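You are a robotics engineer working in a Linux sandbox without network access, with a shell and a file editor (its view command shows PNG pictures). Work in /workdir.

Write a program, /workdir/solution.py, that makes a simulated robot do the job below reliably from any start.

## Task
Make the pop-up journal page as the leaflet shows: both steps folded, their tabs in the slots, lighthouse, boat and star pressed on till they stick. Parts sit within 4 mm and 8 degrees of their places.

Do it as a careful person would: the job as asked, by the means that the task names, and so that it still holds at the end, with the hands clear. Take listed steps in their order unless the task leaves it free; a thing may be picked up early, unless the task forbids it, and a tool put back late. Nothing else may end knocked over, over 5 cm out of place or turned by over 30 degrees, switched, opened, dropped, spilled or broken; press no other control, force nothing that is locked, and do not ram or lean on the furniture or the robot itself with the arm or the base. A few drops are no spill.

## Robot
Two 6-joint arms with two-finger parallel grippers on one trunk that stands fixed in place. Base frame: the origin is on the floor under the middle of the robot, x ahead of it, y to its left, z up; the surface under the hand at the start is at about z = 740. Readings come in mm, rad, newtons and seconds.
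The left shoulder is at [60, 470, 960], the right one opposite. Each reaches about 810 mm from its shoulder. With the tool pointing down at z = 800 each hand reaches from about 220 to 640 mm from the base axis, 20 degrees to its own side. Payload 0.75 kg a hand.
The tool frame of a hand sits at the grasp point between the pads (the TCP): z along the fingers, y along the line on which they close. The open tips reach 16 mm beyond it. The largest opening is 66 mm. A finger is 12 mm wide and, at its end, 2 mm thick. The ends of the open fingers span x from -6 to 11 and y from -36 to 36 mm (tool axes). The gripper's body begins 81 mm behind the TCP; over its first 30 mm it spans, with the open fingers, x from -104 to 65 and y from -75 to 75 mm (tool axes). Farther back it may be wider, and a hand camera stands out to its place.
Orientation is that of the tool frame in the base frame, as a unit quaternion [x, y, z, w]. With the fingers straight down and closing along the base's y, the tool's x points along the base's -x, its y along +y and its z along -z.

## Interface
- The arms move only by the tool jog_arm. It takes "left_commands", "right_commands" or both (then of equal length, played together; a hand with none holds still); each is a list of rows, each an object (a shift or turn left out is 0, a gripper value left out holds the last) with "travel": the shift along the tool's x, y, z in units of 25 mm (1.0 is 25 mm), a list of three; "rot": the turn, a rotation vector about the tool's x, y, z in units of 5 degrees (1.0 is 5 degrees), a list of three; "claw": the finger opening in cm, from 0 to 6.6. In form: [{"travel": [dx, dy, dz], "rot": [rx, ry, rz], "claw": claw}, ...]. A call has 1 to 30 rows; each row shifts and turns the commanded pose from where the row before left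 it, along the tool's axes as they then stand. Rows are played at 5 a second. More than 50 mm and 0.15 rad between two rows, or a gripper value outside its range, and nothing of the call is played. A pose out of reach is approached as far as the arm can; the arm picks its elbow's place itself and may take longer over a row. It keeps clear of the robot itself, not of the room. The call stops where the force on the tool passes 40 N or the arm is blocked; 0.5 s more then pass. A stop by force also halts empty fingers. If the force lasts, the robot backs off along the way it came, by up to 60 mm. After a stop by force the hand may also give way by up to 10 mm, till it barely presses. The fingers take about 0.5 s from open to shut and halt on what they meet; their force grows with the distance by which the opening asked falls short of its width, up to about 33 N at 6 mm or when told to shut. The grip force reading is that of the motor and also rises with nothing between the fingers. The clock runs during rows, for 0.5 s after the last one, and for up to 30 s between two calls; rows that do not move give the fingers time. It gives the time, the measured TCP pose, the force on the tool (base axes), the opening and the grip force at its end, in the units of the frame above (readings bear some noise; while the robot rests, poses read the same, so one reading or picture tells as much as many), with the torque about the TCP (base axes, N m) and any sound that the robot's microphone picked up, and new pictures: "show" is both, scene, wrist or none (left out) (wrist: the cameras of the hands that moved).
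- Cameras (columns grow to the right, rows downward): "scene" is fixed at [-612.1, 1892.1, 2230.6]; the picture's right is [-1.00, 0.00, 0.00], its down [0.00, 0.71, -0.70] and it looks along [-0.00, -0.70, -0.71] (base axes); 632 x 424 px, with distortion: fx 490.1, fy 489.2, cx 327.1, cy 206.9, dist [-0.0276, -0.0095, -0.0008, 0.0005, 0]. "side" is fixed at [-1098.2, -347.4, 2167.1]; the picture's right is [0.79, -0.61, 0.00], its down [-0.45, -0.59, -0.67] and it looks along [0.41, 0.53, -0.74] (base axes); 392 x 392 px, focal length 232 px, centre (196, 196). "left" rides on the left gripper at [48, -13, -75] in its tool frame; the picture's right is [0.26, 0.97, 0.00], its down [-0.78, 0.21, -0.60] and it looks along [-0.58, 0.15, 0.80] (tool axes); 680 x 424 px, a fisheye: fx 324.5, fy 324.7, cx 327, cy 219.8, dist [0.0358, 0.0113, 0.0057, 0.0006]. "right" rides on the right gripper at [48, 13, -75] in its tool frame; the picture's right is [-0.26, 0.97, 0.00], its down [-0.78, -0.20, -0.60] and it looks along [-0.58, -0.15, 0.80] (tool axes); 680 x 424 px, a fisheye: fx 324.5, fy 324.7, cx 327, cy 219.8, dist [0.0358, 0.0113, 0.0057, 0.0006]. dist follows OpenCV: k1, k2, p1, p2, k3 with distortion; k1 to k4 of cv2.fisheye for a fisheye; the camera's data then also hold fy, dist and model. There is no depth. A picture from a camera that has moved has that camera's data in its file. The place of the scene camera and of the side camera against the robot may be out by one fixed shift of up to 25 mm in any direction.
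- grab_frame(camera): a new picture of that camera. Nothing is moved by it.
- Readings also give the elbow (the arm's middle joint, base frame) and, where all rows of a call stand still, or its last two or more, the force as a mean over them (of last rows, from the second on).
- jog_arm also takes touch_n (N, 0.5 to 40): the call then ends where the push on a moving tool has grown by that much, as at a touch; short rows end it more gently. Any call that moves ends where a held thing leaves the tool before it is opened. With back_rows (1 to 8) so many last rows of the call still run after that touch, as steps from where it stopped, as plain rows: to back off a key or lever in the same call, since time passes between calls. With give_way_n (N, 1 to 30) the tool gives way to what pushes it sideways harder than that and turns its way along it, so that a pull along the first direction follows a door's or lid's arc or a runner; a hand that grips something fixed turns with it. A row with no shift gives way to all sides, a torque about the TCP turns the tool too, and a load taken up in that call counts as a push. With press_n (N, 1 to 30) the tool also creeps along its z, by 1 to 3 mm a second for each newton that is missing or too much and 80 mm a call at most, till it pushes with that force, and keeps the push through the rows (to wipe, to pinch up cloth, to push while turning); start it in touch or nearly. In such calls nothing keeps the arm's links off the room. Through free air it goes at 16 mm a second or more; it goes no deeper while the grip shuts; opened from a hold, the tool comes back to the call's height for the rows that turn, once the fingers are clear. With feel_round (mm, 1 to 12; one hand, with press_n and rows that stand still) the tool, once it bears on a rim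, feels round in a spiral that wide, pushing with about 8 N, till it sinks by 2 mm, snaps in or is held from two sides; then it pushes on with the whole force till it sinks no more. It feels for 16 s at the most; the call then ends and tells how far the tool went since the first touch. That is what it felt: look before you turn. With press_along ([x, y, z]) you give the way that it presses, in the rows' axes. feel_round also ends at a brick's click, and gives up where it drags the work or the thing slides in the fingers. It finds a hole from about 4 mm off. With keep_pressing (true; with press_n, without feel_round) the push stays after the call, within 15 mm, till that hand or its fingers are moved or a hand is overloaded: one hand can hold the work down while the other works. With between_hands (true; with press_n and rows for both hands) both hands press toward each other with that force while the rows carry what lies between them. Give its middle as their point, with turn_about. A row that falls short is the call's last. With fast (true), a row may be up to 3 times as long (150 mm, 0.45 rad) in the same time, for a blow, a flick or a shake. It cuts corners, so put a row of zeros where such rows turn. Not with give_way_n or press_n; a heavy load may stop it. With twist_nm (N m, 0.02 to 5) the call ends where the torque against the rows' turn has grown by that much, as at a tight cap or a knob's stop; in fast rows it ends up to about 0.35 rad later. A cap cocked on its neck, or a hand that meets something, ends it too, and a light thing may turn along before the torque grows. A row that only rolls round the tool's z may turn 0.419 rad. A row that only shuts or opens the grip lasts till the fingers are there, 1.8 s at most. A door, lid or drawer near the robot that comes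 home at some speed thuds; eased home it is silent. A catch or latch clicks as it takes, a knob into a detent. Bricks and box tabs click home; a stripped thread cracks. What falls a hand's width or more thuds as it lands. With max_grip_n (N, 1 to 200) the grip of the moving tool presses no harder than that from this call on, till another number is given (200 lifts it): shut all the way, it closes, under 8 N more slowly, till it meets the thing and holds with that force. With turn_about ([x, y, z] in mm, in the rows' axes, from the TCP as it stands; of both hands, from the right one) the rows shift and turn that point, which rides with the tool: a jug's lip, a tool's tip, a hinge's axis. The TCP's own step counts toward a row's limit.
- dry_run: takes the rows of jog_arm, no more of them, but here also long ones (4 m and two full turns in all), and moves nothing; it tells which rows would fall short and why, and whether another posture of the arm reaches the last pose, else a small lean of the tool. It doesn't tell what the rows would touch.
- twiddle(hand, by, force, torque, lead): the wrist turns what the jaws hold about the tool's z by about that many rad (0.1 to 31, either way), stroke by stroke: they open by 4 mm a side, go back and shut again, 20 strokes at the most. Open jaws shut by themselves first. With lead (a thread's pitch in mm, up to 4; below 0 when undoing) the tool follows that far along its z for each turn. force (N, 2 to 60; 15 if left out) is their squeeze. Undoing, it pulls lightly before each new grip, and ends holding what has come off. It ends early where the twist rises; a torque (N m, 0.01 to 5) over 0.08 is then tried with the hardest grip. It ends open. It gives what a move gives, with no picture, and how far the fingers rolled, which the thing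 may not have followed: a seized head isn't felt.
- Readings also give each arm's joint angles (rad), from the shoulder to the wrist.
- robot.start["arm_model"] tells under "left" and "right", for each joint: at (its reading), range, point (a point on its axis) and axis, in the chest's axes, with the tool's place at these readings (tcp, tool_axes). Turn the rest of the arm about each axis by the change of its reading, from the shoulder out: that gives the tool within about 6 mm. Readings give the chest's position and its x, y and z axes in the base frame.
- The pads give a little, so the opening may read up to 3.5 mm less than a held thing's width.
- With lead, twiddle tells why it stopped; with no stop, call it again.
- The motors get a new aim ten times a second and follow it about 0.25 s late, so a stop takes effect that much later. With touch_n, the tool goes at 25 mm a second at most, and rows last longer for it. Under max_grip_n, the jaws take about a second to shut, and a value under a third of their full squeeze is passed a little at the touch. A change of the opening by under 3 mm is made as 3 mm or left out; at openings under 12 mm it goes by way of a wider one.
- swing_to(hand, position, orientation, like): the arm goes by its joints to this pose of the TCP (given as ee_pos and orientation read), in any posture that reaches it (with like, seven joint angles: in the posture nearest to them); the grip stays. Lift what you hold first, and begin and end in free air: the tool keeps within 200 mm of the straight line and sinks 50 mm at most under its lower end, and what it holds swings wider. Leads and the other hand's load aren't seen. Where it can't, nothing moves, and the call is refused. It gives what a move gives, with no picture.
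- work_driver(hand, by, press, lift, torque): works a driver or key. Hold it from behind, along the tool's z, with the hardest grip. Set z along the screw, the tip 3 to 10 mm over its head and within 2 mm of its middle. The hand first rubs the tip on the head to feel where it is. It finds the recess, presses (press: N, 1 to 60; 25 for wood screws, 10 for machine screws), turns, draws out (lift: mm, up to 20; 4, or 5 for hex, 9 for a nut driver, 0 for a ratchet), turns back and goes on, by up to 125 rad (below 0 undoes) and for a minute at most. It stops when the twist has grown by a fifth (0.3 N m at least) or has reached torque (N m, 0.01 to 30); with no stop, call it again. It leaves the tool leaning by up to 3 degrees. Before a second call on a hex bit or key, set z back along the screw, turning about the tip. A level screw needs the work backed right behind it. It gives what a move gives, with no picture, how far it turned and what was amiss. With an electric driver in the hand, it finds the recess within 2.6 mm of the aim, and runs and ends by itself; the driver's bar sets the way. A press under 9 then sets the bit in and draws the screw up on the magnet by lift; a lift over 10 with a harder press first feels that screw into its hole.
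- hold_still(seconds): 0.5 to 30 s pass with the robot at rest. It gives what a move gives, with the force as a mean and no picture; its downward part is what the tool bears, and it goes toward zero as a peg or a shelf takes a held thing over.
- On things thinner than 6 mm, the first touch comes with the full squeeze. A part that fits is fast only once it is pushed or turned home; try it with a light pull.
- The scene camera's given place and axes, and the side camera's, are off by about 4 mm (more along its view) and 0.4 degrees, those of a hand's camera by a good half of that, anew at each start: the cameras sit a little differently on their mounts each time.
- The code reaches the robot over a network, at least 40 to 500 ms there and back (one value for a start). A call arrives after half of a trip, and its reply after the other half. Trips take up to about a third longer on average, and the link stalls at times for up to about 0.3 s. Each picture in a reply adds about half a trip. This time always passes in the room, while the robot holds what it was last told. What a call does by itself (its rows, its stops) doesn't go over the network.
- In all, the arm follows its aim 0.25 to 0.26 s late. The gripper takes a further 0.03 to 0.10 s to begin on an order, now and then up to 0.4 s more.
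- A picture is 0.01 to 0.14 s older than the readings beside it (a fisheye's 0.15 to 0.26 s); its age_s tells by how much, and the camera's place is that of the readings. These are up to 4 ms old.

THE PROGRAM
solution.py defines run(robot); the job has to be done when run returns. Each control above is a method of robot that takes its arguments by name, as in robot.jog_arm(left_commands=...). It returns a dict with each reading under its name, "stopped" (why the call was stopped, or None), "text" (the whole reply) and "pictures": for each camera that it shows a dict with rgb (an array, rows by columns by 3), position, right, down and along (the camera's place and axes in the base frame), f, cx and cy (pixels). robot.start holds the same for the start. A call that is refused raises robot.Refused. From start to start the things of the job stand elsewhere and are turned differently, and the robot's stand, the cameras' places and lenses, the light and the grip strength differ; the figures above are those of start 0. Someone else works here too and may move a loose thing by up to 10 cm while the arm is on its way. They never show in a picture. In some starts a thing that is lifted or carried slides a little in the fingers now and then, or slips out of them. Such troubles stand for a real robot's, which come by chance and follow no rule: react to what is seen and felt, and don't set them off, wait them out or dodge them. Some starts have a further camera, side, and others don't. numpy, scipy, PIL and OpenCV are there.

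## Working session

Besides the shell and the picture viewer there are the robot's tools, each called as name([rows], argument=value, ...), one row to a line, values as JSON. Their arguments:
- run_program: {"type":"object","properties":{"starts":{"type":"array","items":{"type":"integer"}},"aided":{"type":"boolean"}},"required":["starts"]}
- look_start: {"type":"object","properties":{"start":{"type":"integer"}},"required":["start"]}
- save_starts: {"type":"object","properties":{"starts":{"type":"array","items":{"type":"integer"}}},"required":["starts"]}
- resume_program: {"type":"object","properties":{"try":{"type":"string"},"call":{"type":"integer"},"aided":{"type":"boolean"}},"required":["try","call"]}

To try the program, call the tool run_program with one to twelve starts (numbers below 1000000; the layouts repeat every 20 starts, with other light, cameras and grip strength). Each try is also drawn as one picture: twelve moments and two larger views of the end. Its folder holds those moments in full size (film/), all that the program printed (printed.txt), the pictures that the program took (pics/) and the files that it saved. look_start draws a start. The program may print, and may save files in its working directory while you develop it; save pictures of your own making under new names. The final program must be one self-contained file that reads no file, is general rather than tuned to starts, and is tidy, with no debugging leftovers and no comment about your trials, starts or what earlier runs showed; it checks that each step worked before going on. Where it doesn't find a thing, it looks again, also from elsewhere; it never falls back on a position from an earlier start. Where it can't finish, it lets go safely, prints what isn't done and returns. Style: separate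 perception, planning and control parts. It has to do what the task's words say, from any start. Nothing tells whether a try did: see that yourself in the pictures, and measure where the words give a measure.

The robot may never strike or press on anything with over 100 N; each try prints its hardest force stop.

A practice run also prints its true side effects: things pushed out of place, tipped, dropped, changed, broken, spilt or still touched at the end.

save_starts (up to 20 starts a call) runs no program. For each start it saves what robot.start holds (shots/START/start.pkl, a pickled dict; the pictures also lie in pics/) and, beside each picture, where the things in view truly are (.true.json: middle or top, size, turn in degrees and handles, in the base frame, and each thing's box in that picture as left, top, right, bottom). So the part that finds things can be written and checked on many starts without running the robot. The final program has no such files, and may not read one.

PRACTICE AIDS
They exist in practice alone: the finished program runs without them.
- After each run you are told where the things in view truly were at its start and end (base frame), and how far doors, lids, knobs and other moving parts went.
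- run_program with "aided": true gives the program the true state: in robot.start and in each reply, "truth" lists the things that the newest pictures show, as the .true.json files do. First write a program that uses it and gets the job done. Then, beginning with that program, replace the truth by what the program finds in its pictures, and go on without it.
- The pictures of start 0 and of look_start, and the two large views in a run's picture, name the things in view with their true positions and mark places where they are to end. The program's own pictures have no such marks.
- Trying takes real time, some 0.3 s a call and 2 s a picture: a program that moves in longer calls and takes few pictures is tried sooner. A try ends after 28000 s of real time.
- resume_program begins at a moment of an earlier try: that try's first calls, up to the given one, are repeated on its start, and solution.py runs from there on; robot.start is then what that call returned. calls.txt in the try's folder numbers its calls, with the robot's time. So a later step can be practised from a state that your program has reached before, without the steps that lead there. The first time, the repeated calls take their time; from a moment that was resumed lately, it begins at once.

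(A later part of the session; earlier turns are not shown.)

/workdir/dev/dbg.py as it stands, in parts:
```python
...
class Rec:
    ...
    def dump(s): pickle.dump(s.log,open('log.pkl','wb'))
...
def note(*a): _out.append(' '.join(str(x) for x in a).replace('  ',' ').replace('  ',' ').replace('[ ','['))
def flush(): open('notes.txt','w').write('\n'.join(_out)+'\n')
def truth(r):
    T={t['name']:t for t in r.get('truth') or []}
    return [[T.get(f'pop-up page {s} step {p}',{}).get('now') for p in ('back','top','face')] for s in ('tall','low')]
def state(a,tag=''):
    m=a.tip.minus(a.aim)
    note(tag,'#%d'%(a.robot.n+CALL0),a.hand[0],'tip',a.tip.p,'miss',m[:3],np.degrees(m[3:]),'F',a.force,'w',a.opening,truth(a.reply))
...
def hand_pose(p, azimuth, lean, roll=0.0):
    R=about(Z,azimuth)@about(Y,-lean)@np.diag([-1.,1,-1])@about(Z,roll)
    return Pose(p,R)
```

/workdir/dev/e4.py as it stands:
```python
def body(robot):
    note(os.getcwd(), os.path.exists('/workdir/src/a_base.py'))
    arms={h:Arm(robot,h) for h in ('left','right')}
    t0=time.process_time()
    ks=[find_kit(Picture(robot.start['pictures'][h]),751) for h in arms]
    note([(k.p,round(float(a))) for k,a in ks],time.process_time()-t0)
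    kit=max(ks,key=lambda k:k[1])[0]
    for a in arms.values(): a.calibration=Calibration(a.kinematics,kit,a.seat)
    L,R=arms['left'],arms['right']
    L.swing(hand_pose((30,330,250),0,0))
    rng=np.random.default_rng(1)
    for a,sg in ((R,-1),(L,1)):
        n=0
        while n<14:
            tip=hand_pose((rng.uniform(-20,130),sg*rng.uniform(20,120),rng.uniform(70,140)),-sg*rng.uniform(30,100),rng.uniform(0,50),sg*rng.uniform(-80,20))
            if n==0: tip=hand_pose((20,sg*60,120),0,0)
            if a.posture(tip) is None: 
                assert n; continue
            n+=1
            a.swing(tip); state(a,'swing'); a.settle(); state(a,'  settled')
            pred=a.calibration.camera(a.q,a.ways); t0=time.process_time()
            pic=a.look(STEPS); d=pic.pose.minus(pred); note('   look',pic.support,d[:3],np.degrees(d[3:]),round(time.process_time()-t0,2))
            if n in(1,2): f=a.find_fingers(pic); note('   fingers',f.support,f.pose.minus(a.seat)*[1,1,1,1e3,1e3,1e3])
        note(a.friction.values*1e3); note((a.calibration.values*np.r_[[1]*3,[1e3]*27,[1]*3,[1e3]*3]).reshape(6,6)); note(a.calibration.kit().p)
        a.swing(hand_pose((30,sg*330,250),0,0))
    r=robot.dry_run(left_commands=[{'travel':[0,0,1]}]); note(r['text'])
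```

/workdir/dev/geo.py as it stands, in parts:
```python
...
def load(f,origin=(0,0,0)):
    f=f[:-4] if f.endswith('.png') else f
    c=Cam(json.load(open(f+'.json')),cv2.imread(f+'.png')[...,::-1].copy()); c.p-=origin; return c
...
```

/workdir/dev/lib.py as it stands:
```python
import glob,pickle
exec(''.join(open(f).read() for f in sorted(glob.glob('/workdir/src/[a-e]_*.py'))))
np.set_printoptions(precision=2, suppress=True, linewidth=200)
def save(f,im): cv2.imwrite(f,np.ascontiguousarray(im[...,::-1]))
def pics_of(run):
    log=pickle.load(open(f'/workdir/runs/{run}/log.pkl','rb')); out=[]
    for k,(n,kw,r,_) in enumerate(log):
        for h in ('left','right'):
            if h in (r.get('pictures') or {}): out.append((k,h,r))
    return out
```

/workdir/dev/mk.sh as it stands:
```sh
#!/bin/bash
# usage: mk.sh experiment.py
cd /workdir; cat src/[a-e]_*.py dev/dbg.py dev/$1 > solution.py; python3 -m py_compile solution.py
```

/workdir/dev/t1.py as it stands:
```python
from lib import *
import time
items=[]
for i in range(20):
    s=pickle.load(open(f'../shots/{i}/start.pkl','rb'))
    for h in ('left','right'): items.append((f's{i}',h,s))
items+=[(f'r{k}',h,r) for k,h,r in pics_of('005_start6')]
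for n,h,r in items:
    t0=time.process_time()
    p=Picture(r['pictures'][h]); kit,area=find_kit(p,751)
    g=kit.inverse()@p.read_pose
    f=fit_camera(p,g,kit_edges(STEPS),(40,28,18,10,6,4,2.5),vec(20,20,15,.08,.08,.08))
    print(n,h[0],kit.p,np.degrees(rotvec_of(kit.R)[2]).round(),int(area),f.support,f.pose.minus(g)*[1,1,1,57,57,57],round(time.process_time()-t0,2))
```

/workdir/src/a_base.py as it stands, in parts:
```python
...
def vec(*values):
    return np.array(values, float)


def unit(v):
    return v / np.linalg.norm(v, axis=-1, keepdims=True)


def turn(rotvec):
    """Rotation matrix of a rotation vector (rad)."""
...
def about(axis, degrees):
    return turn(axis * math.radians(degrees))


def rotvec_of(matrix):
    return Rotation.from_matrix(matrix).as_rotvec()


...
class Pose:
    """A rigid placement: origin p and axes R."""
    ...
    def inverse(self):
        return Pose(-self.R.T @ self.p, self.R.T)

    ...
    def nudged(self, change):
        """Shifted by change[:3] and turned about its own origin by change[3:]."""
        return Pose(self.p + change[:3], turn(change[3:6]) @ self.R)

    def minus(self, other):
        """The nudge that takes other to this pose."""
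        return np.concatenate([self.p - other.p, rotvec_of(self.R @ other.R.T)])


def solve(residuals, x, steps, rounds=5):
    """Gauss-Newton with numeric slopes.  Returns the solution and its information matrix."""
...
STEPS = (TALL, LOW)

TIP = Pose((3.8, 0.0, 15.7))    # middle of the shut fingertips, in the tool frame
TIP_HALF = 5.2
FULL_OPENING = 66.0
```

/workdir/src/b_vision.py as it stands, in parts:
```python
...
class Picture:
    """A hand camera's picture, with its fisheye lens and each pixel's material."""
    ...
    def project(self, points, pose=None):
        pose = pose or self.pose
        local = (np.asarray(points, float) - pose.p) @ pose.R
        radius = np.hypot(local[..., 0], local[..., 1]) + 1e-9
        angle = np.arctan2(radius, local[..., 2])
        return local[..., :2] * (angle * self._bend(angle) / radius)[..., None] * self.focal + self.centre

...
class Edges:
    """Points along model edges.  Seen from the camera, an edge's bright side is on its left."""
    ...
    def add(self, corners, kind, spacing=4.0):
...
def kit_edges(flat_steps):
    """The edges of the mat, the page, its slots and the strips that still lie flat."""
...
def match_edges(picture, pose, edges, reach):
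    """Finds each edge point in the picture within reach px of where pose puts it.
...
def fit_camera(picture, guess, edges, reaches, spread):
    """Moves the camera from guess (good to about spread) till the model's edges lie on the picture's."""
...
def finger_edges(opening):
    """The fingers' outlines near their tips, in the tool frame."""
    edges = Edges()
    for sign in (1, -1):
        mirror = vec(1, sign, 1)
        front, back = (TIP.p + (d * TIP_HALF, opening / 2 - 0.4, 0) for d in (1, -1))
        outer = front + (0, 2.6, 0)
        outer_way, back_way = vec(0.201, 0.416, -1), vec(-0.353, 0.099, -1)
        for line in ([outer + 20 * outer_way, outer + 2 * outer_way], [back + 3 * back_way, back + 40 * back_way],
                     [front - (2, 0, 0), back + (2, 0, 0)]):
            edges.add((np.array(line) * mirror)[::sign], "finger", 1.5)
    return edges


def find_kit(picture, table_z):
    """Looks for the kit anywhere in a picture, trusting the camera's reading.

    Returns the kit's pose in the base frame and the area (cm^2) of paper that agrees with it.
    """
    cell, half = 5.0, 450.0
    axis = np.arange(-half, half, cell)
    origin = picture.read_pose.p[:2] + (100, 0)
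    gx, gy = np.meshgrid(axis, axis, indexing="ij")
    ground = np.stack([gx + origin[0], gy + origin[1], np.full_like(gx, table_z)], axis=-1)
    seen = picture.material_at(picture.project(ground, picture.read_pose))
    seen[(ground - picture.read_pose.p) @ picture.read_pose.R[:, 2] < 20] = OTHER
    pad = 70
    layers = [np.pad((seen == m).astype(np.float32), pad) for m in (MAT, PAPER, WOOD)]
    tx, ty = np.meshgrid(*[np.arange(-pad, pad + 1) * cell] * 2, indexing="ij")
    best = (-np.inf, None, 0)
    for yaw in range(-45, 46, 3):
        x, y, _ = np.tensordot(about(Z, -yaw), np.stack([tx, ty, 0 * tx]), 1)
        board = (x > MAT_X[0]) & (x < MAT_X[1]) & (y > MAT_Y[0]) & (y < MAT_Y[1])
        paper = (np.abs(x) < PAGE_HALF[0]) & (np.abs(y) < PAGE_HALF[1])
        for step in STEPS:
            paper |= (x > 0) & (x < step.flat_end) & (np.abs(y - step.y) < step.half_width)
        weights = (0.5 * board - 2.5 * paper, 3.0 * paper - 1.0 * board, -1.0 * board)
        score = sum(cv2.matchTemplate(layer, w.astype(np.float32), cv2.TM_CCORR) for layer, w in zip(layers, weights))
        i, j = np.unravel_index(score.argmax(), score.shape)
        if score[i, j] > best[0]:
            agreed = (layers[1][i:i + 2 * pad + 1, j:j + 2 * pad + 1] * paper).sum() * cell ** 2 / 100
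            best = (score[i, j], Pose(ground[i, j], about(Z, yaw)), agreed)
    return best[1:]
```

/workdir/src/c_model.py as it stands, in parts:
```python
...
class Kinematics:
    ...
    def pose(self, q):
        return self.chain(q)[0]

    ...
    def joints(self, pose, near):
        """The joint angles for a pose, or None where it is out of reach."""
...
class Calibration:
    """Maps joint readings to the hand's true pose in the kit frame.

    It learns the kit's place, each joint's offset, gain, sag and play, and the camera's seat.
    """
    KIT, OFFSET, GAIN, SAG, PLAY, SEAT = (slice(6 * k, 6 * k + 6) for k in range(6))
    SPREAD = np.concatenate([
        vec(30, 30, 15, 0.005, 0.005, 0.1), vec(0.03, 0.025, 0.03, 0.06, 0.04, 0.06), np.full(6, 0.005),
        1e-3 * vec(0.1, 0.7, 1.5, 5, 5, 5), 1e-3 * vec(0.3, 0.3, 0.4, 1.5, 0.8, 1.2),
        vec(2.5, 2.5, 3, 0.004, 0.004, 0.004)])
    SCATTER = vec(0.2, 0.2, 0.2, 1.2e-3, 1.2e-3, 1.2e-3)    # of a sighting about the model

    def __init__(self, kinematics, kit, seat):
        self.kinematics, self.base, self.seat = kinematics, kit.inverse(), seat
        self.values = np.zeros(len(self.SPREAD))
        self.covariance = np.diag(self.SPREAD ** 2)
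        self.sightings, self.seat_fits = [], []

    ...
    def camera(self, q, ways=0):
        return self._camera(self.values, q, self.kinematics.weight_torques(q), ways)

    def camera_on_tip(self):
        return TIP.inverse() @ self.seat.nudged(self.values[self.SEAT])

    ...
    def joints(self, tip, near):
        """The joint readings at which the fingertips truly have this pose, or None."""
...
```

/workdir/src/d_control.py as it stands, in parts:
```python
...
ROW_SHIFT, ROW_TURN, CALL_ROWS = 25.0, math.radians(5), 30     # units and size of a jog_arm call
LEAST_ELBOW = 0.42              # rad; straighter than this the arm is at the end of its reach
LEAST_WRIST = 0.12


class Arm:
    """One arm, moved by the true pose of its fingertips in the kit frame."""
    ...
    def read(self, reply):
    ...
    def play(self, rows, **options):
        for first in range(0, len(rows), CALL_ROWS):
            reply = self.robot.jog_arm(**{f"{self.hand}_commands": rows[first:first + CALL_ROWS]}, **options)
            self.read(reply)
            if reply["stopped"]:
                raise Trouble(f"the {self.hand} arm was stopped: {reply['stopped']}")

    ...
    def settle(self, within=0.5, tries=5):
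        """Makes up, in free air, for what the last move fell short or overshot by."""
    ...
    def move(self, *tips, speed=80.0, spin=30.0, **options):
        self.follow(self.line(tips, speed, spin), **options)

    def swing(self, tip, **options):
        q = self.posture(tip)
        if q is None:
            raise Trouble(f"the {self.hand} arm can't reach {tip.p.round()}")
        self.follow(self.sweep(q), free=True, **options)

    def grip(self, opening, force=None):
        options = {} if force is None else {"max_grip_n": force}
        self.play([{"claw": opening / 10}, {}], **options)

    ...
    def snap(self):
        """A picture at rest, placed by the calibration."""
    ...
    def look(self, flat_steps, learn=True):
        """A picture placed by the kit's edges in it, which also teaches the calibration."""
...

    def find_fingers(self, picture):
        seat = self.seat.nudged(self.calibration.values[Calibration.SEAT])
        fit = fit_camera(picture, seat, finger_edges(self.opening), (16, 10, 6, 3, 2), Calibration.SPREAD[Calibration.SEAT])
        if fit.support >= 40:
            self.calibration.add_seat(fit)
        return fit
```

```bash
cd /workdir; python3 - <<'E'
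import re
s=open('src/b_vision.py').read()
s=s.replace('[::sign], "finger"','[::-sign], "finger"')
s=s.replace("weights = (0.5 * board - 2.5 * paper, 3.0 * paper - 1.0 * board, -1.0 * board)","weights = (1.5 * board - 3.5 * paper, 3.0 * paper - 1.0 * board, -1.0 * board)")
open('src/b_vision.py','w').write(s)
E
cd dev; python3 t1.py | awk '{n=NF} {print}' | grep -E "^(s14|r15 |r95|r131|s17)"
cat > t2.py <<'E'
from lib import *
log=pickle.load(open('../runs/005_start6/log.pkl','rb'))
st=log[0][2]
class Rb: start=st
for h in ('right',):
    a=Arm(Rb,h); cmd=a.read_pose; qc=a.q.copy(); qp=a.q.copy()
    for k,(n,kw,r,_) in enumerate(log[1:60],1):
        if n!='jog_arm' or h+'_commands' not in kw: continue
        for row in kw[h+'_commands']:
            cmd=cmd@Pose(np.array(row.get('travel',[0,0,0]))*25,turn(np.array(row.get('rot',[0,0,0]))*ROW_TURN))
        a.read(r); q2=a.kinematics.joints(cmd,a.q)
        print(k,len(kw[h+'_commands']),'dcmd',((q2-qc)*1e3).round(1),'dq',((a.q-qp)*1e3).round(1),'lead',((q2-a.q)*1e3).round(1)); qc=q2; qp=a.q.copy()
E
python3 t2.py | sed 's/  */ /g'
```

```text
s14 l [243.3  -0.7 751. ] 0.0 74 125 [  0.02 -37.76  -4.78   3.1   -0.05   1.33] 0.15
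s14 r [232.9  47.1 751. ] 0.0 180 195 [-19.43  22.06  -1.69  -3.86  -3.44  -0.47] 0.15
s17 l [261.6  95.8 751. ] -6.0 225 270 [24.07 65.76  8.31 -7.37  3.22 -2.7 ] 0.13
s17 r [239.7  23.7 751. ] 3.0 205 251 [-7.82 -0.67 -3.38  0.32 -1.16  0.5 ] 0.13
r15 r [311.3  26.  751. ] -12.0 94 164 [-21.7   37.73  -7.89  -5.04  -3.95  -6.48] 0.13
r95 r [334.   20.3 751. ] -12.0 106 154 [-10.99  40.12 -10.71  -4.68  -2.98  -5.38] 0.15
r131 l [303.9 -40.6 751. ] 3.0 175 183 [ -1.   -12.63  -0.26   2.38   0.39   1.86] 0.14
2 7 dcmd [ -38.6 -56.4 495.4 -8.2 -480.9 -87. ] dq [ -33.6 -34.9 478.3 -5.9 -476.1 -82.2] lead [ -5. -21.5 17.1 -2.2 -4.8 -4.8]
3 2 dcmd [-0. 27.9 8.1 11.1 -1.3 -0. ] dq [-0.2 0.6 20.7 6.2 -8.9 -3.5] lead [-4.8 5.8 4.4 2.7 2.7 -1.3]
4 2 dcmd [ 10.1 2.1 -27.3 -10.2 7.6 12. ] dq [ 0.7 -0.3 -14.5 -6.6 10.7 5.1] lead [ 4.6 8.1 -8.4 -1. -0.5 5.6]
5 2 dcmd [ 0. 2.4 24.9 10.2 -6.7 0. ] dq [ 0.1 1.1 12.3 5.3 -10.5 8.6] lead [ 4.5 9.4 4.2 3.9 3.3 -3. ]
6 2 dcmd [ 0. 1.2 -24.9 -0. 7.3 -8. ] dq [ 0.3 0.8 -4.6 3.8 4.4 -9.7] lead [ 4.2 9.9 -16.1 0. 6.2 -1.3]
7 2 dcmd [ 0. -0. -5.9 -10.2 2.9 0. ] dq [ 0.2 0.5 -6.5 -5.8 4.6 -0.6] lead [ 4. 9.4 -15.5 -4.4 4.4 -0.7]
8 1 dcmd [ 0. 0. -0. 0. 0. -0.] dq [ 0.1 0.1 -0.5 0. -0.1 0. ] lead [ 3.9 9.3 -15. -4.4 4.5 -0.7]
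9 9 dcmd [ -72.8 -136. 422.8 -557.1 -897.2 334.7] dq [ -62.3 -114. 402. -562.1 -890. 338.3] lead [ -6.5 -12.8 5.8 0.5 -2.6 -4.3]
10 2 dcmd [ -1.4 23.3 -27. 9.8 7.9 -10.1] dq [-3.9 -0.6 -1.8 5.3 -5.7 -5. ] lead [ -4. 11.2 -19.4 5.1 11. -9.3]
11 2 dcmd [11.3 8. -9. -0. 7.7 -5.1] dq [ -0.3 6.3 -13.6 13.8 14.5 -21. ] lead [ 7.5 12.9 -14.8 -8.7 4.1 6.6]
12 2 dcmd [ 2.8 1.7 30.5 -12.5 -13.7 15.9] dq [ 1.9 4.5 9. -32.6 -12.6 32.4] lead [ 8.5 10. 6.7 11.3 3. -9.8]
13 2 dcmd [ 0.9 -27.6 -21.5 20. 5.8 -16.4] dq [ 2.3 -0.1 -13.4 51.4 13.9 -46.5] lead [ 7.1 -17.5 -1.4 -20.1 -5.1 20.3]
14 2 dcmd [-13.4 -2.8 21.5 -31.4 -8.1 30.1] dq [ -0.5 -4.1 9.2 -54.7 -9.1 56.3] lead [ -5.8 -16.2 10.8 3.1 -4.1 -5.9]
15 1 dcmd [ 0. 0. 0. -0. -0. 0.] dq [ 0.1 -0.2 0.2 -0.2 0.6 -0.1] lead [ -6. -16. 10.6 3.3 -4.7 -5.8]
16 9 dcmd [ -26.5 43.3 -159. 625.2 615.4 -850.7] dq [ -28.4 15.1 -134. 628.2 605.5 -856.3] lead [ -4.1 12.3 -14.3 0.3 5.2 -0.2]
17 2 dcmd [10.4 7.5 -2.1 -4.3 1.6 4. ] dq [ 1. 9.2 -5.6 -0. 3.8 3.8] lead [ 5.3 10.6 -10.9 -4. 3. 0. ]
18 2 dcmd [ 0.7 -26.7 25.2 -3.7 -8.3 -0. ] dq [ 0.9 -5.6 8.9 -4.9 -3.4 -0.3] lead [ 5. -10.5 5.5 -2.9 -2. 0.3]
19 2 dcmd [ 0. 24.4 -23.1 -0. -0. 0. ] dq [ 0.2 -0.4 -4.9 -0.5 -0.8 -0.5] lead [ 4.8 14.3 -12.7 -2.4 -1.3 0.8]
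20 2 dcmd [ 0. 4.3 0. -0. 7.4 0. ] dq [ 0.1 7.4 -6. 0.8 9.7 0.6] lead [ 4.8 11.2 -6.8 -3.2 -3.5 0.2]
21 1 dcmd [ 0. 0. -0. 0. 0. -0.] dq [-0. 0.2 -0.3 -0. -0.1 -0. ] lead [ 4.8 11. -6.5 -3.2 -3.4 0.2]
22 9 dcmd [ 141.9 -159.5 170.7 -80.2 -334.4 -602. ] dq [ 144.5 -138.3 159.2 -91.8 -335.9 -587.5] lead [ 2.2 -10.2 5. 8.5 -1.8 -14.3]
23 2 dcmd [ -9.9 25.3 -25.8 8.9 8. -12.1] dq [ -0.4 3.4 -4.8 14.6 -2.7 -22.4] lead [ -7.4 11.7 -16.1 2.8 8.9 -4. ]
24 2 dcmd [-2.9 1.7 -3.3 -5.6 4. 11.4] dq [-4.5 3.3 -8.7 0. 12.6 3.9] lead [ -5.8 10.1 -10.7 -2.8 0.2 3.5]
25 1 dcmd [ 0. 0. -0. -0. 0. 0.] dq [-0.2 0.1 -0.4 -0.1 -0.1 -0.1] lead [ -5.6 9.9 -10.2 -2.8 0.3 3.5]
26 7 dcmd [-251.2 310. -508.3 67.9 482.2 -273.6] dq [-252.7 309.8 -502.8 70.5 475.9 -269.8] lead [ -4.1 10.1 -15.7 -5.4 6.7 -0.3]
27 2 dcmd [ 7.2 -27.5 -1. -6.2 1.8 3.9] dq [ 0.3 -1.6 -1. -5.1 4. 3.5] lead [ 2.9 -15.8 -15.6 -6.5 4.5 0.1]
28 2 dcmd [ 0.8 -1.1 0. 0. -9.4 -0. ] dq [ 1.1 -0.9 -4.1 -1.9 -4.4 -0.5] lead [ 2.6 -15.9 -11.5 -4.7 -0.5 0.6]
29 2 dcmd [-0. -0. 23.6 -0. 7.8 -0. ] dq [ 0.3 -3.4 14.6 0.4 -3.4 0. ] lead [ 2.3 -12.5 -2.5 -5.1 10.6 0.6]
30 2 dcmd [ -7.2 24.6 -21.4 0. 5.6 -0. ] dq [ 0.1 -0.5 -4.2 3.3 7.5 -0.5] lead [ -5. 12.6 -19.7 -8.4 8.7 1.1]
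31 2 dcmd [ -0.7 3.8 -6.2 -3. -13.3 -0. ] dq [ -0.6 6.8 -12.4 -4.8 -3.5 -0.5] lead [ -5. 9.7 -13.4 -6.5 -1.2 1.5]
32 1 dcmd [ 0. 0. -0. -0. 0. 0.] dq [-0.1 -0. -0.3 -0.3 -0.6 1. ] lead [ -5. 9.7 -13.1 -6.3 -0.6 0.5]
33 9 dcmd [ 47. -180.4 369. 570.3 -361.5 -876.8] dq [ 36.7 -157.4 351.4 563. -359.2 -869.6] lead [ 5.4 -13.3 4.5 1. -2.9 -6.6]
34 2 dcmd [ 2.7 23.5 -23. 2.8 -0. -3.5] dq [ 2.4 -1.2 -3.3 6.4 -1.9 -11. ] lead [ 5.7 11.3 -15.2 -2.6 -1. 0.8]
35 2 dcmd [ 0. 2.4 -1.8 -3.6 8.4 7.4] dq [ 0.6 0.3 -1. 0.3 2.1 0.5] lead [ 5.1 13.5 -16. -6.5 5.4 7.7]
36 2 dcmd [-0. 2.1 -0.8 -3.9 -0. 6.9] dq [-0.1 2.9 -2.2 -0.3 6.6 0. ] lead [ 5.2 12.7 -14.6 -10.1 -1.2 14.7]
37 2 dcmd [ -0. -25.5 21.3 -3.6 -7.6 6.9] dq [ 0.2 0. 0.1 -8.9 -5.5 13.8] lead [ 5.1 -12.9 6.6 -4.7 -3.4 7.8]
38 2 dcmd [ -0. -0.8 1.2 10.4 -0. -18.5] dq [ 0.5 -1.3 3.6 4.8 -3.4 -9.9] lead [ 4.6 -12.3 4.2 0.8 -0. -0.8]
39 1 dcmd [ 0. 0. -0. -0. 0. 0.] dq [ 0.2 -0.4 0.7 0.2 -0.5 -0. ] lead [ 4.4 -11.9 3.5 0.6 0.5 -0.8]
40 14 dcmd [ 314.5 -226.7 425.2 -1264.3 -332.5 2293.6] dq [ 315. -230.8 422.7 -1271.8 -327.4 2298. ] lead [ 3.9 -7.8 5.9 8.1 -4.5 -5.2]
41 2 dcmd [ 0. 19.2 -19.9 5.8 -1.6 0. ] dq [ 0. 0.4 -0.5 5.2 -8.7 4.1] lead [ 3.8 11. -13.5 8.7 2.6 -9.3]
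42 2 dcmd [-0. 2.1 -0. 0. 9.8 -6.5] dq [-0.1 0.3 -0.3 -9.1 3.6 -0. ] lead [ 4. 12.8 -13.2 17.8 8.8 -15.9]
43 2 dcmd [ 0. 1.8 0. 9.7 3.5 -6.5] dq [ 0.8 2.3 -1.8 5.1 10.6 -0.5] lead [ 3.2 12.2 -11.4 22.4 1.6 -21.9]
44 2 dcmd [ -8.2 -20.4 17.8 4.6 -11.4 -6. ] dq [-0.5 -0.3 0.1 8.9 -3.8 -3.4] lead [ -4.5 -7.8 6.4 18.2 -6. -24.4]
45 1 dcmd [ 0. -0. 0. -0. -0. 0.] dq [ 0.1 -0.2 0.3 0.1 0.1 0. ] lead [ -4.6 -7.6 6.1 18.2 -6.1 -24.4]
46 7 dcmd [ -219. 195.8 -469.6 934.7 282.8 -1176.4] dq [ -215.6 172.7 -448.8 946. 272. -1192.3] lead [ -8. 15.5 -14.8 6.9 4.7 -8.6]
47 2 dcmd [-3.1 4.9 0. 8.1 -8.5 -4.7] dq [-3.5 4.6 -1.1 13.6 -7.9 -8.3] lead [ -7.7 15.8 -13.7 1.3 4.1 -5. ]
48 2 dcmd [ 0. -0. 20.4 -5.6 6.4 4.7] dq [-0.8 2.7 4.6 0.4 6.7 -3.7] lead [-6.9 13.1 2.2 -4.6 3.8 3.4]
49 2 dcmd [ 11.3 -26.6 -18.4 -6. -0. 7.3] dq [-0.1 -2.3 -0.6 -3.4 3.6 5.1] lead [ 4.4 -11.2 -15.6 -7.2 0.3 5.5]
50 2 dcmd [ 1.2 -0. -2.2 -2.6 -6.5 0. ] dq [ 2.9 -1.2 -5.4 -14.2 -0.6 11.4] lead [ 2.7 -10. -12.4 4.4 -5.6 -5.9]
51 2 dcmd [-9.4 22.7 20.5 11.6 -3.2 -9.3] dq [ -1.8 0.6 7.3 17.2 -9. -18.7] lead [-5. 12.1 0.9 -1.2 0.3 3.5]
52 1 dcmd [-0. 0. -0. -0. 0. 0.] dq [-0.5 0.2 0.5 0.3 0.2 0.4] lead [-4.5 11.9 0.3 -1.5 0.1 3.1]
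53 6 dcmd [ 57.5 -104.8 108.8 -93. 262.6 -296. ] dq [ 52.1 -87.7 107.2 -95.9 258.6 -284.5] lead [ 0.9 -5.3 2. 1.5 4. -8.4]
54 2 dcmd [ -9. 23.1 -19.9 -3.7 -8.2 -3.4] dq [ -1.3 1.3 -1.8 1.6 -8.6 -13.7] lead [ -6.7 16.5 -16.2 -3.8 4.4 1.8]
55 2 dcmd [-1.7 4.8 -2.9 -5.3 7.3 10.3] dq [-2.2 7.4 -3.7 -0.2 8.5 -0.1] lead [ -6.2 13.8 -15.4 -9. 3.2 12.2]
56 2 dcmd [ -0. -23.3 18.9 -5.1 -7.3 10.4] dq [ -0.4 -0.7 -0.5 -12. -2.2 13.9] lead [-5.8 -8.8 4. -2.1 -1.9 8.7]
57 2 dcmd [ 9.2 -2. 1.2 9.5 -0. -17.9] dq [ 0.6 -0.1 0.4 3.3 0.7 -1.7] lead [ 2.7 -10.7 4.8 4.2 -2.5 -7.4]
58 2 dcmd [ 0. -1.9 0.9 3.6 -0. 0. ] dq [ 1. -0.2 0. 0.6 -0. 0.3] lead [ 1.7 -12.4 5.7 7.2 -2.5 -7.7]
59 1 dcmd [ 0. 0. -0. -0. 0. 0.] dq [ 0.1 -0.1 0.1 0.1 0.1 0. ] lead [ 1.5 -12.3 5.6 7.1 -2.6 -7.8]
```

```bash
cd /workdir; cat >> src/b_vision.py <<'E'


def locate(picture, flat_steps, table_z):
    """Places a picture against the kit without any earlier knowledge of where the kit is."""
    kit = find_kit(picture, table_z)
    return fit_camera(picture, kit.inverse() @ picture.read_pose, kit_edges(flat_steps),
                      (40, 28, 18, 10, 6, 4, 2.5), vec(20, 20, 15, 0.08, 0.08, 0.08))
E
python3 - <<'E'
s=open('/workdir/src/b_vision.py').read()
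s=s.replace('''    """Looks for the kit anywhere in a picture, trusting the camera's reading.

    Returns the kit's pose in the base frame and the area (cm^2) of paper that agrees with it.
    """''','''    """The kit's rough pose in the base frame, from anywhere in a picture, trusting the camera's reading."""''')
s=s.replace('''    best = (-np.inf, None, 0)
''','''    best = (-np.inf, None)
''')
s=s.replace('''            agreed = (layers[1][i:i + 2 * pad + 1, j:j + 2 * pad + 1] * paper).sum() * cell ** 2 / 100
            best = (score[i, j], Pose(ground[i, j], about(Z, yaw)), agreed)
    return best[1:]''','''            best = (score[i, j], Pose(ground[i, j], about(Z, yaw)))
    return best[1]''')
open('/workdir/src/b_vision.py','w').write(s)
s=open('/workdir/src/d_control.py').read()
s=s.replace('''    def find_fingers(self, picture):''','''    def orient(self, picture, flat_steps):
        """Starts the calibration from a picture taken at the present pose.  Tells whether the kit was in it."""
        fit = locate(picture, flat_steps, TABLE_Z)
        if fit.support < 100:
            return False
        kit = picture.read_pose @ fit.pose.inverse()
        level = Pose((*kit.p[:2], TABLE_Z), about(Z, math.degrees(rotvec_of(kit.R)[2])))
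        self.calibration = Calibration(self.kinematics, level, self.seat)
        self.find_fingers(picture)
        self.calibration.add(self.q, self.ways.copy(), fit)
        return True

    def find_fingers(self, picture):''')
s=s.replace("LEAST_WRIST = 0.12\n","LEAST_WRIST = 0.12\nTABLE_Z = 750.0                 # about the page's height in the base frame\n")
open('/workdir/src/d_control.py','w').write(s)
s=open('/workdir/src/c_model.py').read()
s=s.replace("vec(30, 30, 15, 0.005, 0.005, 0.1)","vec(60, 60, 20, 0.005, 0.005, 0.15)")
open('/workdir/src/c_model.py','w').write(s)
E
cd dev; cat > t1.py <<'E'
from lib import *
for i in range(20):
    s=pickle.load(open(f'../shots/{i}/start.pkl','rb'))
    class Rb: start=s
    o=[]
    for h in ('left','right'):
        a=Arm(Rb,h); p=Picture(s['pictures'][h]); ok=a.orient(p,STEPS)
        c=a.calibration; 
        o.append((h[0],ok,c.kit().p.round(),len(c.seat_fits),(c.values[c.SEAT]*[1,1,1,1e3,1e3,1e3]).round(1), fit_camera(p,a.seat,finger_edges(a.opening),(16,10,6,3,2),c.SPREAD[c.SEAT]).support))
    print(i,*o[0],*o[1])
E
python3 t1.py | sed 's/  */ /g'
```

```text
0 l True [244. 34. 748.] 1 [-1.2 -0. 3.5 -0.3 0.3 1.5] 73 r True [239. 32. 747.] 1 [-0.4 -1. 2.5 -0.9 0.5 2. ] 77
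1 l True [235. 34. 750.] 1 [-1.3 2.9 3.1 -0.3 0.1 1.8] 70 r True [262. 27. 750.] 1 [-2. -1.7 6.4 0.5 -0.4 0.7] 77
2 l True [361. 39. 749.] 1 [-1.9 0.6 2.2 -0.6 -0.1 0.6] 68 r True [357. 35. 756.] 1 [ 0.8 -0.7 0.5 0.6 0.6 0.7] 76
3 l True [246. 35. 750.] 1 [-2.4 2.3 3.6 -0.1 -0.6 0.7] 71 r True [250. 22. 746.] 1 [-1.4 -1.7 3.6 2. -0.6 -2.3] 77
4 l True [251. 30. 753.] 1 [ 2.2 -2.4 1.9 0.4 0.6 0.6] 43 r True [251. 34. 745.] 1 [-1.6 -0.2 3.7 1.2 0.1 -2.4] 76
5 l True [233. 35. 751.] 1 [ 2.8 -0.4 -4.5 1.2 -0.8 -1.5] 74 r True [250. 40. 752.] 1 [-1.2 -0.4 1. -0.9 -0.8 1.4] 73
6 l True [301. -19. 744.] 1 [ 1.6 0.5 1. 0.8 0.8 -0.4] 77 r True [308. -27. 747.] 1 [ 1. -0.4 1.7 0.6 -0.7 -0.4] 78
7 l True [333. 38. 750.] 0 [ 0. -0. -0. -0.1 -0.1 0. ] 26 r True [352. 26. 747.] 1 [ 1.7 0.5 3.1 -1.1 0.4 2.3] 72
8 l True [247. 32. 751.] 1 [ 0.5 0.4 3.8 0.9 0.8 -0.5] 77 r True [251. 24. 747.] 1 [-0.7 0.4 4.7 0.7 0.1 -1.2] 76
9 l True [258. -69. 750.] 1 [ 1. -1.3 1.4 1. -0.2 0.8] 74 r True [244. -68. 749.] 1 [-2.5 0.3 4.4 0. 0.3 1.8] 74
10 l True [260. 21. 744.] 1 [-0.2 0.6 2.2 0.9 -0.1 0.9] 74 r True [256. 34. 751.] 1 [ 0.4 -1.5 2.9 1.5 0.2 -0.9] 76
11 l True [301. 24. 745.] 1 [-0.2 1. 2.2 0.4 0.8 -1.2] 77 r True [308. 25. 750.] 1 [-0.7 2.9 -3.8 -0.4 -0.8 0.2] 80
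12 l True [260. -28. 750.] 1 [-1.2 1.1 7.4 0.8 0.3 -0.2] 70 r True [250. -19. 746.] 1 [-3.3 -0.4 2. 1.7 -0.6 -1.2] 71
13 l True [350. -8. 746.] 1 [-2.5 1.7 4.8 0.2 0.4 -1.7] 72 r True [355. -29. 752.] 1 [-2.5 1.3 4.3 0.2 -0.8 0.7] 70
14 l True [238. 42. 748.] 1 [ 0.2 -3.1 5. 0.9 1. -0.9] 51 r True [258. 18. 748.] 1 [-0.2 -0.7 -3.5 -0.5 -0.3 1.4] 77
15 l True [290. -26. 749.] 1 [ 0.6 0.6 2.4 -0. -0.1 1. ] 67 r True [312. -22. 759.] 0 [ 0. -0. 0.2 -0.2 -0.2 0. ] 25
16 l True [287. 33. 743.] 1 [-1.6 -1.1 3.6 0.4 0.1 0.4] 69 r True [304. 26. 748.] 1 [ 7.4 1.5 -5.8 0.5 1.4 1.5] 78
17 l True [234. 19. 749.] 1 [-1.3 -0.6 2.6 0.4 0.9 -0.1] 76 r True [251. 24. 751.] 1 [-2. -2.2 4.8 -0.3 -0.1 2.6] 68
18 l True [269. -8. 752.] 0 [-0. -0. 0. -0. 0. -0.] 21 r True [301. -21. 751.] 1 [-2.8 -0.5 5.6 -1.6 -0.7 5.1] 77
19 l True [354. 32. 749.] 1 [ 0.3 -0.2 2.8 2.5 0.4 -2.6] 72 r True [356. 32. 751.] 1 [-1.2 0. 1.3 0.4 0. 1.7] 79
```

```bash
cd /workdir/dev; python3 f2.py
```

```text
[9.02, -1.399, 2.616, 0.201, 0.416, -0.353, 0.099, 15.69, -0.397] 0.010549320010850738 [0.22 0.22 0.25 0.01 0.02 0.   0.   0.33 0.04]
mean [ 0.13  0.07  0.51 -0.    0.    0.  ] [-0.27 -0.13 -0.44  0.   -0.   -0.  ] std [2.15 1.17 2.98 1.15 1.07 1.7 ]
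[[-0.81 -0.34  1.   -2.12  0.85  1.25]
 [ 0.09 -0.91 -0.08 -1.37 -0.26  1.48]
 [ 2.09  0.25 -1.61 -0.12  1.31 -1.12]
 [ 1.4  -0.23 -0.8   0.26 -0.04 -0.4 ]]
```

View /workdir/pics/a.png

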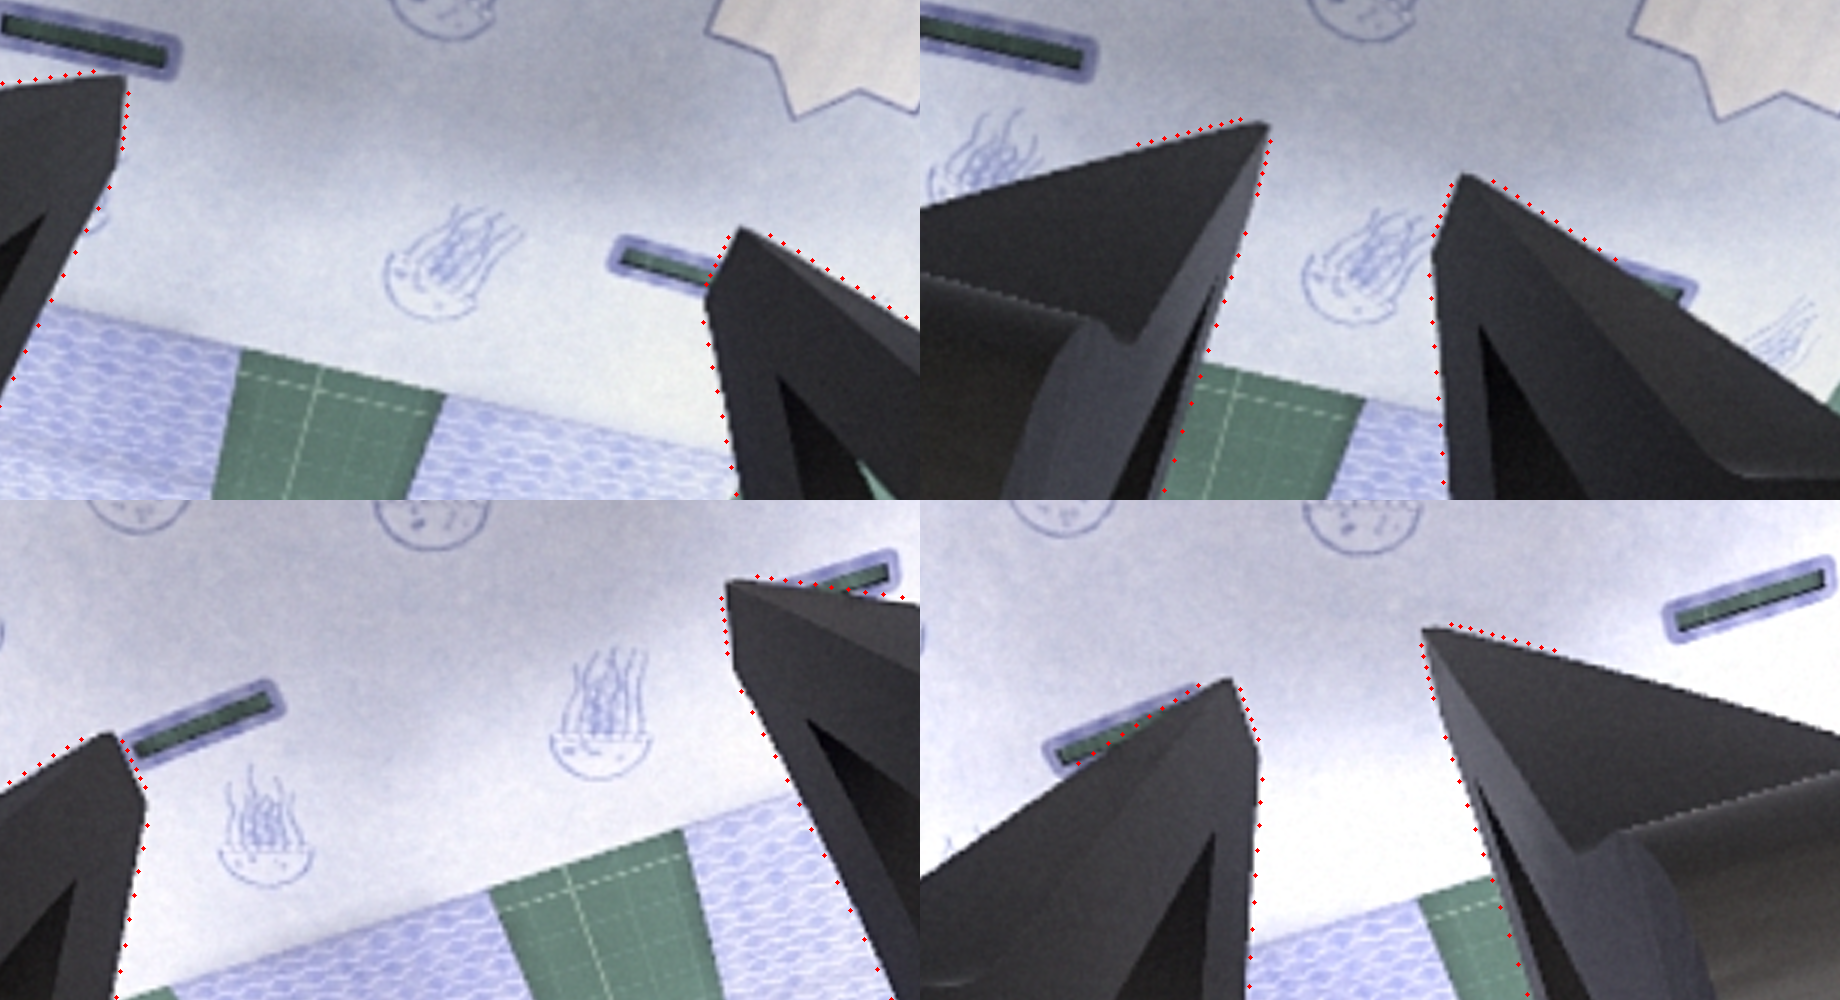

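```bash
cd /workdir/dev; cat > f3.py <<'E'
from lib import *
data=[]
def arm(s,h):
    class Rb: start=s
    return Arm(Rb,h)
for i in range(20):
    s=pickle.load(open(f'../shots/{i}/start.pkl','rb'))
    for h in ('left','right'):
        a=arm(s,h); data.append([h,a.seat,[(66.,Picture(s['pictures'][h]))]])
for run in ('004_start0','004_start6'):
    log=pickle.load(open(f'../runs/{run}/log.pkl','rb')); st=log[0][2]
    for h in ('left','right'):
        ims=[]
        for n,kw,r,_ in log[1:]:
            if n=='jog_arm': last=r
            if n=='grab_frame' and kw['camera']==h: ims.append((last[h+'_grip_width'],r['pictures'][h]))
        print([w for w,_ in ims][:8])
        data.append([h,arm(st,h).seat,[(w,Picture(p)) for w,p in ims[:3]]])
def E(g,w):
    e=Edges()
    for sg in (1,-1):
        m=vec(1,sg,1); A0=vec(g[0],w/2+g[8],g[7]); A=A0+(0,g[2],0); B=vec(g[1],w/2+g[8],g[7]); d1=vec(g[3],g[4],-1); d2=vec(g[5],g[6],-1)
        for s in np.linspace(2,20,10): e.points.append((A+d1*s)*m); e.along.append(unit(d1*m*sg))
        for s in np.linspace(3,40,14): e.points.append((B+d2*s)*m); e.along.append(unit(-d2*m*sg))
        for s in np.linspace(.2,.8,6): e.points.append((A0+(B-A0)*s)*m); e.along.append(unit((A0-B)*m*sg))
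    e.kinds=['finger']*len(e.points); return e
g=np.array([9.02,-1.399,2.616,0.201,0.416,-0.353,0.099,15.69,-0.397]); Xs=np.zeros((len(data),6)); NG=len(g); W=1/np.array([1.8,1.3,2.5,.004,.004,.004])
for rng in (16,12,10,8,6,4,3,3,3):
    M=[[match_edges(p,d[1].nudged(x),E(g,w),rng) for w,p in d[2]] for d,x in zip(data,Xs)]
    for it in range(3):
        H=np.zeros((NG+Xs.size,)*2); b=np.zeros(len(H)); allr=[]
        for k,(d,m) in enumerate(zip(data,M)):
            def f(v):
                c=d[1].nudged(v[NG:]); return np.concatenate([(((p.project(E(v[:NG],w).points,c)-q)*n).sum(1))[ok] for (w,p),(ok,q,n) in zip(d[2],m)])
            v=np.r_[g,Xs[k]]; r=f(v); J=np.array([(f(v+e*1e-5)-r)/1e-5 for e in np.eye(len(v))]).T
            wt=1/(1+(r/max(.3,rng/6))**2)/.4**2; ix=np.r_[np.arange(NG),NG+6*k+np.arange(6)]; allr.append(r)
            H[np.ix_(ix,ix)]+=J.T@(J*wt[:,None]); b[ix]+=J.T@(wt*r)
            H[ix[NG:],ix[NG:]]+=W**2; b[ix[NG:]]+=W**2*Xs[k]
        dx=-np.linalg.solve(H+1e-6*np.eye(len(H)),b); g=g+dx[:NG]; Xs=Xs+dx[NG:].reshape(-1,6)
print(g.round(3).tolist(),np.median(np.abs(np.concatenate(allr))),np.sqrt(np.diag(np.linalg.inv(H)))[:NG], [len(r) for r in allr])
print('mean',Xs[:40:2].mean(0),Xs[1:40:2].mean(0),'std',Xs[:40].std(0)*[1,1,1,1e3,1e3,1e3]); print(Xs[40:]*[1,1,1,1e3,1e3,1e3]); print(Xs[[0,1,12,13]]*[1,1,1,1e3,1e3,1e3])
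out=[]
for k in (40,41):
  for w,p in data[k][2][::2]:
    im=cv2.resize(p.rgb.astype(np.uint8),None,fx=3,fy=3,interpolation=cv2.INTER_CUBIC)
    for u in p.project(E(g,w).points,data[k][1].nudged(Xs[k])): cv2.circle(im,(int(u[0]*3+1.5),int(u[1]*3+1.5)),1,(255,0,0),-1)
    out.append(im[330:700,560:1480])
save('../pics/a.png',np.hstack(out[:2]))
E
python3 f3.py
```

```text
[66.0, 40.0, 20.0, 0.0, 66.0, 66.0, 66.0, 66.0]
[66.0, 40.0, 20.0, 0.0, 65.6, 65.6, 65.6, 65.6]
[66.1, 40.0, 20.0, 0.0, 66.1, 66.1, 66.1, 66.1]
[66.1, 40.0, 20.0, 0.0, 66.1, 66.1, 66.1, 66.1]
[8.607, -1.171, 2.337, 0.204, 0.42, -0.356, 0.098, 15.414, -0.018] 0.09911809415802886 [0.28 0.28 0.17 0.   0.01 0.   0.   0.39 0.03] [52, 59, 56, 59, 57, 59, 57, 59, 58, 59, 54, 58, 59, 60, 50, 58, 53, 60, 57, 55, 57, 59, 59, 60, 55, 57, 56, 52, 58, 60, 54, 51, 47, 60, 57, 50, 56, 60, 58, 57, 162, 154, 131, 147]
mean [ 0.12 -0.16  0.53 -0.    0.   -0.  ] [-0.26 -0.08 -0.46  0.   -0.    0.  ] std [2.15 1.24 2.98 1.88 1.8  2.09]
[[-0.97 -0.45  0.89 -3.18  3.12  0.75]
 [ 0.04 -1.07 -0.15 -3.12  0.69  0.79]
 [ 2.08  0.36 -1.56 -0.05  2.04  0.35]
 [ 1.58 -0.17 -0.72  0.89 -2.21 -0.42]]
[[-0.78 -0.44  1.07 -2.92  0.19  0.7 ]
 [-0.03 -0.94 -0.19 -2.07  1.33  1.46]
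 [ 1.96  0.2  -1.43 -0.59  2.   -1.57]
 [ 1.54 -0.26 -0.61  0.51 -2.61 -1.01]]
```

View /workdir/pics/a.png

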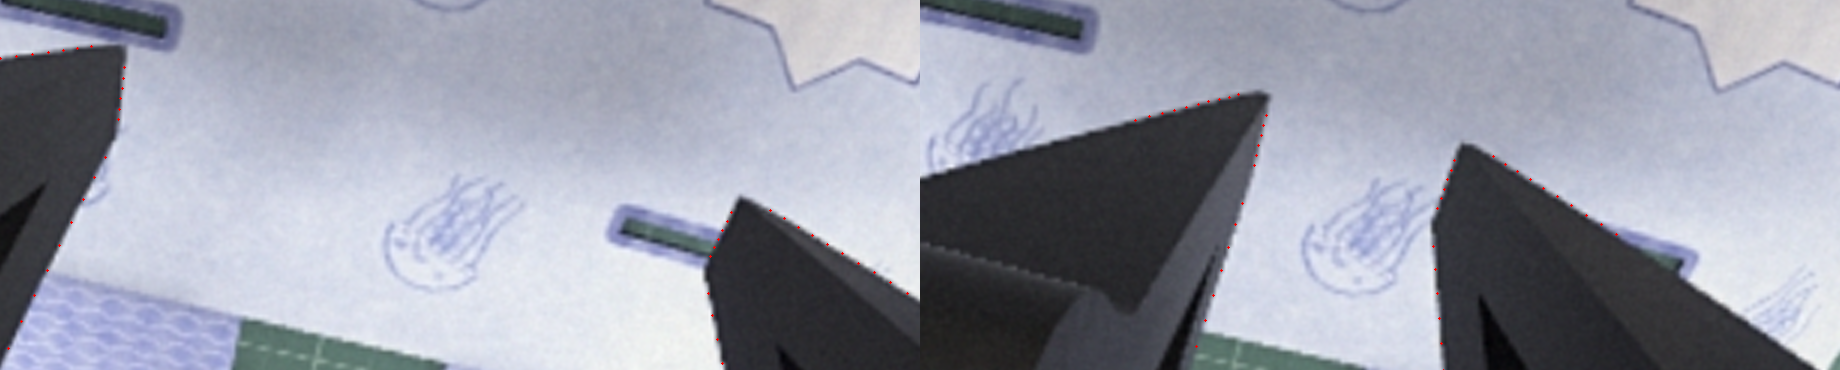

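```bash
cd /workdir; python3 - <<'E'
s=open('/workdir/src/a_base.py').read()
s=s.replace("TIP = Pose((3.8, 0.0, 15.7))","TIP = Pose((3.7, 0.0, 15.4))").replace("TIP_HALF = 5.2","TIP_HALF = 4.9")
open('/workdir/src/a_base.py','w').write(s)
s=open('/workdir/src/b_vision.py').read()
s=s.replace("opening / 2 - 0.4, 0","opening / 2, 0").replace("(0, 2.6, 0)","(0, 2.34, 0)").replace("vec(0.201, 0.416, -1), vec(-0.353, 0.099, -1)","vec(0.204, 0.42, -1), vec(-0.356, 0.098, -1)")
open('/workdir/src/b_vision.py','w').write(s)
s=open('/workdir/src/c_model.py').read()
s=s.replace("vec(2.5, 2.5, 3, 0.004, 0.004, 0.004)","vec(2.5, 1.5, 3.5, 0.004, 0.004, 0.004)")
open('/workdir/src/c_model.py','w').write(s)
s=open('/workdir/dev/dbg.py').read()
s+='''
def checkpoint(name,robot,obj):
    class P(pickle.Pickler):
        def persistent_id(s,o): return 'robot' if o is robot else None
        def reducer_override(s,o):
            if isinstance(o,type) and o.__name__ in globals() and globals()[o.__name__] is o and o.__module__==__name__: return (eval,('__import__("builtins")._G["%s"]'%o.__name__,))
            return NotImplemented
    with open(name+'.ck','wb') as f: P(f).dump((robot.n+CALL0,obj))
    note('checkpoint',name,robot.n+CALL0); print('checkpoint',name,robot.n+CALL0)
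def restore(run,name,robot):
    global CALL0
    import builtins; builtins._G=globals()
    class U(pickle.Unpickler):
        def persistent_load(s,p): return robot
    CALL0,obj=U(open(f'/workdir/runs/{run}/{name}.ck','rb')).load(); return obj
_k=[0]
def shot(a,tag=''):
    p=a.snap(); _k[0]+=1; cv2.imwrite('p%02d.png'%_k[0],p.rgb[::-1,::-1,::-1].astype(np.uint8)); state(a,tag+' p%02d'%_k[0]); return p
def setup(robot):
    arms={h:Arm(robot,h) for h in ('left','right')}
    for h,a in arms.items(): assert a.orient(Picture(robot.start['pictures'][h]),STEPS)
    return arms
def looks(a,poses,flat=STEPS):
    for t in poses:
        a.swing(t); pred=a.calibration.camera(a.q,a.ways)
        pic=a.look(flat); d=pic.pose.minus(pred); note('   look',pic.support,d[:3],np.degrees(d[3:])); 
        if len(a.calibration.seat_fits)<3: a.find_fingers(pic)
'''
open('/workdir/dev/dbg.py','w').write(s)
E
cat > dev/e5.py <<'E'
def body(robot):
    arms=setup(robot); L,R=arms['left'],arms['right']
    R.swing(hand_pose((30,-330,250),0,0))
    looks(L,[hand_pose((20,60,120),0,0),hand_pose((100,90,100),-90,30),hand_pose((140,58,70),0,25),hand_pose((190,58,40),0,15)])
    checkpoint('cal',robot,arms)
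    L.grip(0)
    L.move(hand_pose((190,130,10),0,0),free=True); L.settle(); state(L,'above')
    for z in (6,3,0,-2,-4,-6,-8,-12,-16):
        L.move(hand_pose((190,130,z),0,0),speed=15); state(L,'z%d'%z)
    p=L.look(STEPS,learn=False); note(p.support,(p.pose@L.calibration.camera_on_tip().inverse()).p)
    for z in (-8,-2,2,6,10):
        L.move(hand_pose((190,130,z),0,0),speed=15); state(L,'z%d'%z)
    L.move(hand_pose((222,58,15),0,0),opening=34,free=True); L.settle(); shot(L,'tab')
    L.move(hand_pose((222,58,-6),0,0),speed=15); shot(L,'down')
    for x in (219,216,213,210):
        L.move(hand_pose((x,58,-5),0,0),speed=15); state(L,'x%d'%x)
    shot(L,'at shoulder')
    checkpoint('tab',robot,arms)
    L.grip(20,force=5); L.play([{}]*4); shot(L,'gripped')
    for x,z in ((214,5),(210,15),(200,35)):
        L.move(hand_pose((x,58,z),0,0),speed=15); shot(L,'lift')
    L.grip(40); L.play([{}]*4); shot(L,'released')
    L.move(hand_pose((190,58,100),0,0)); shot(L)
E
dev/mk.sh e5.py
```

```text
(no output)
```

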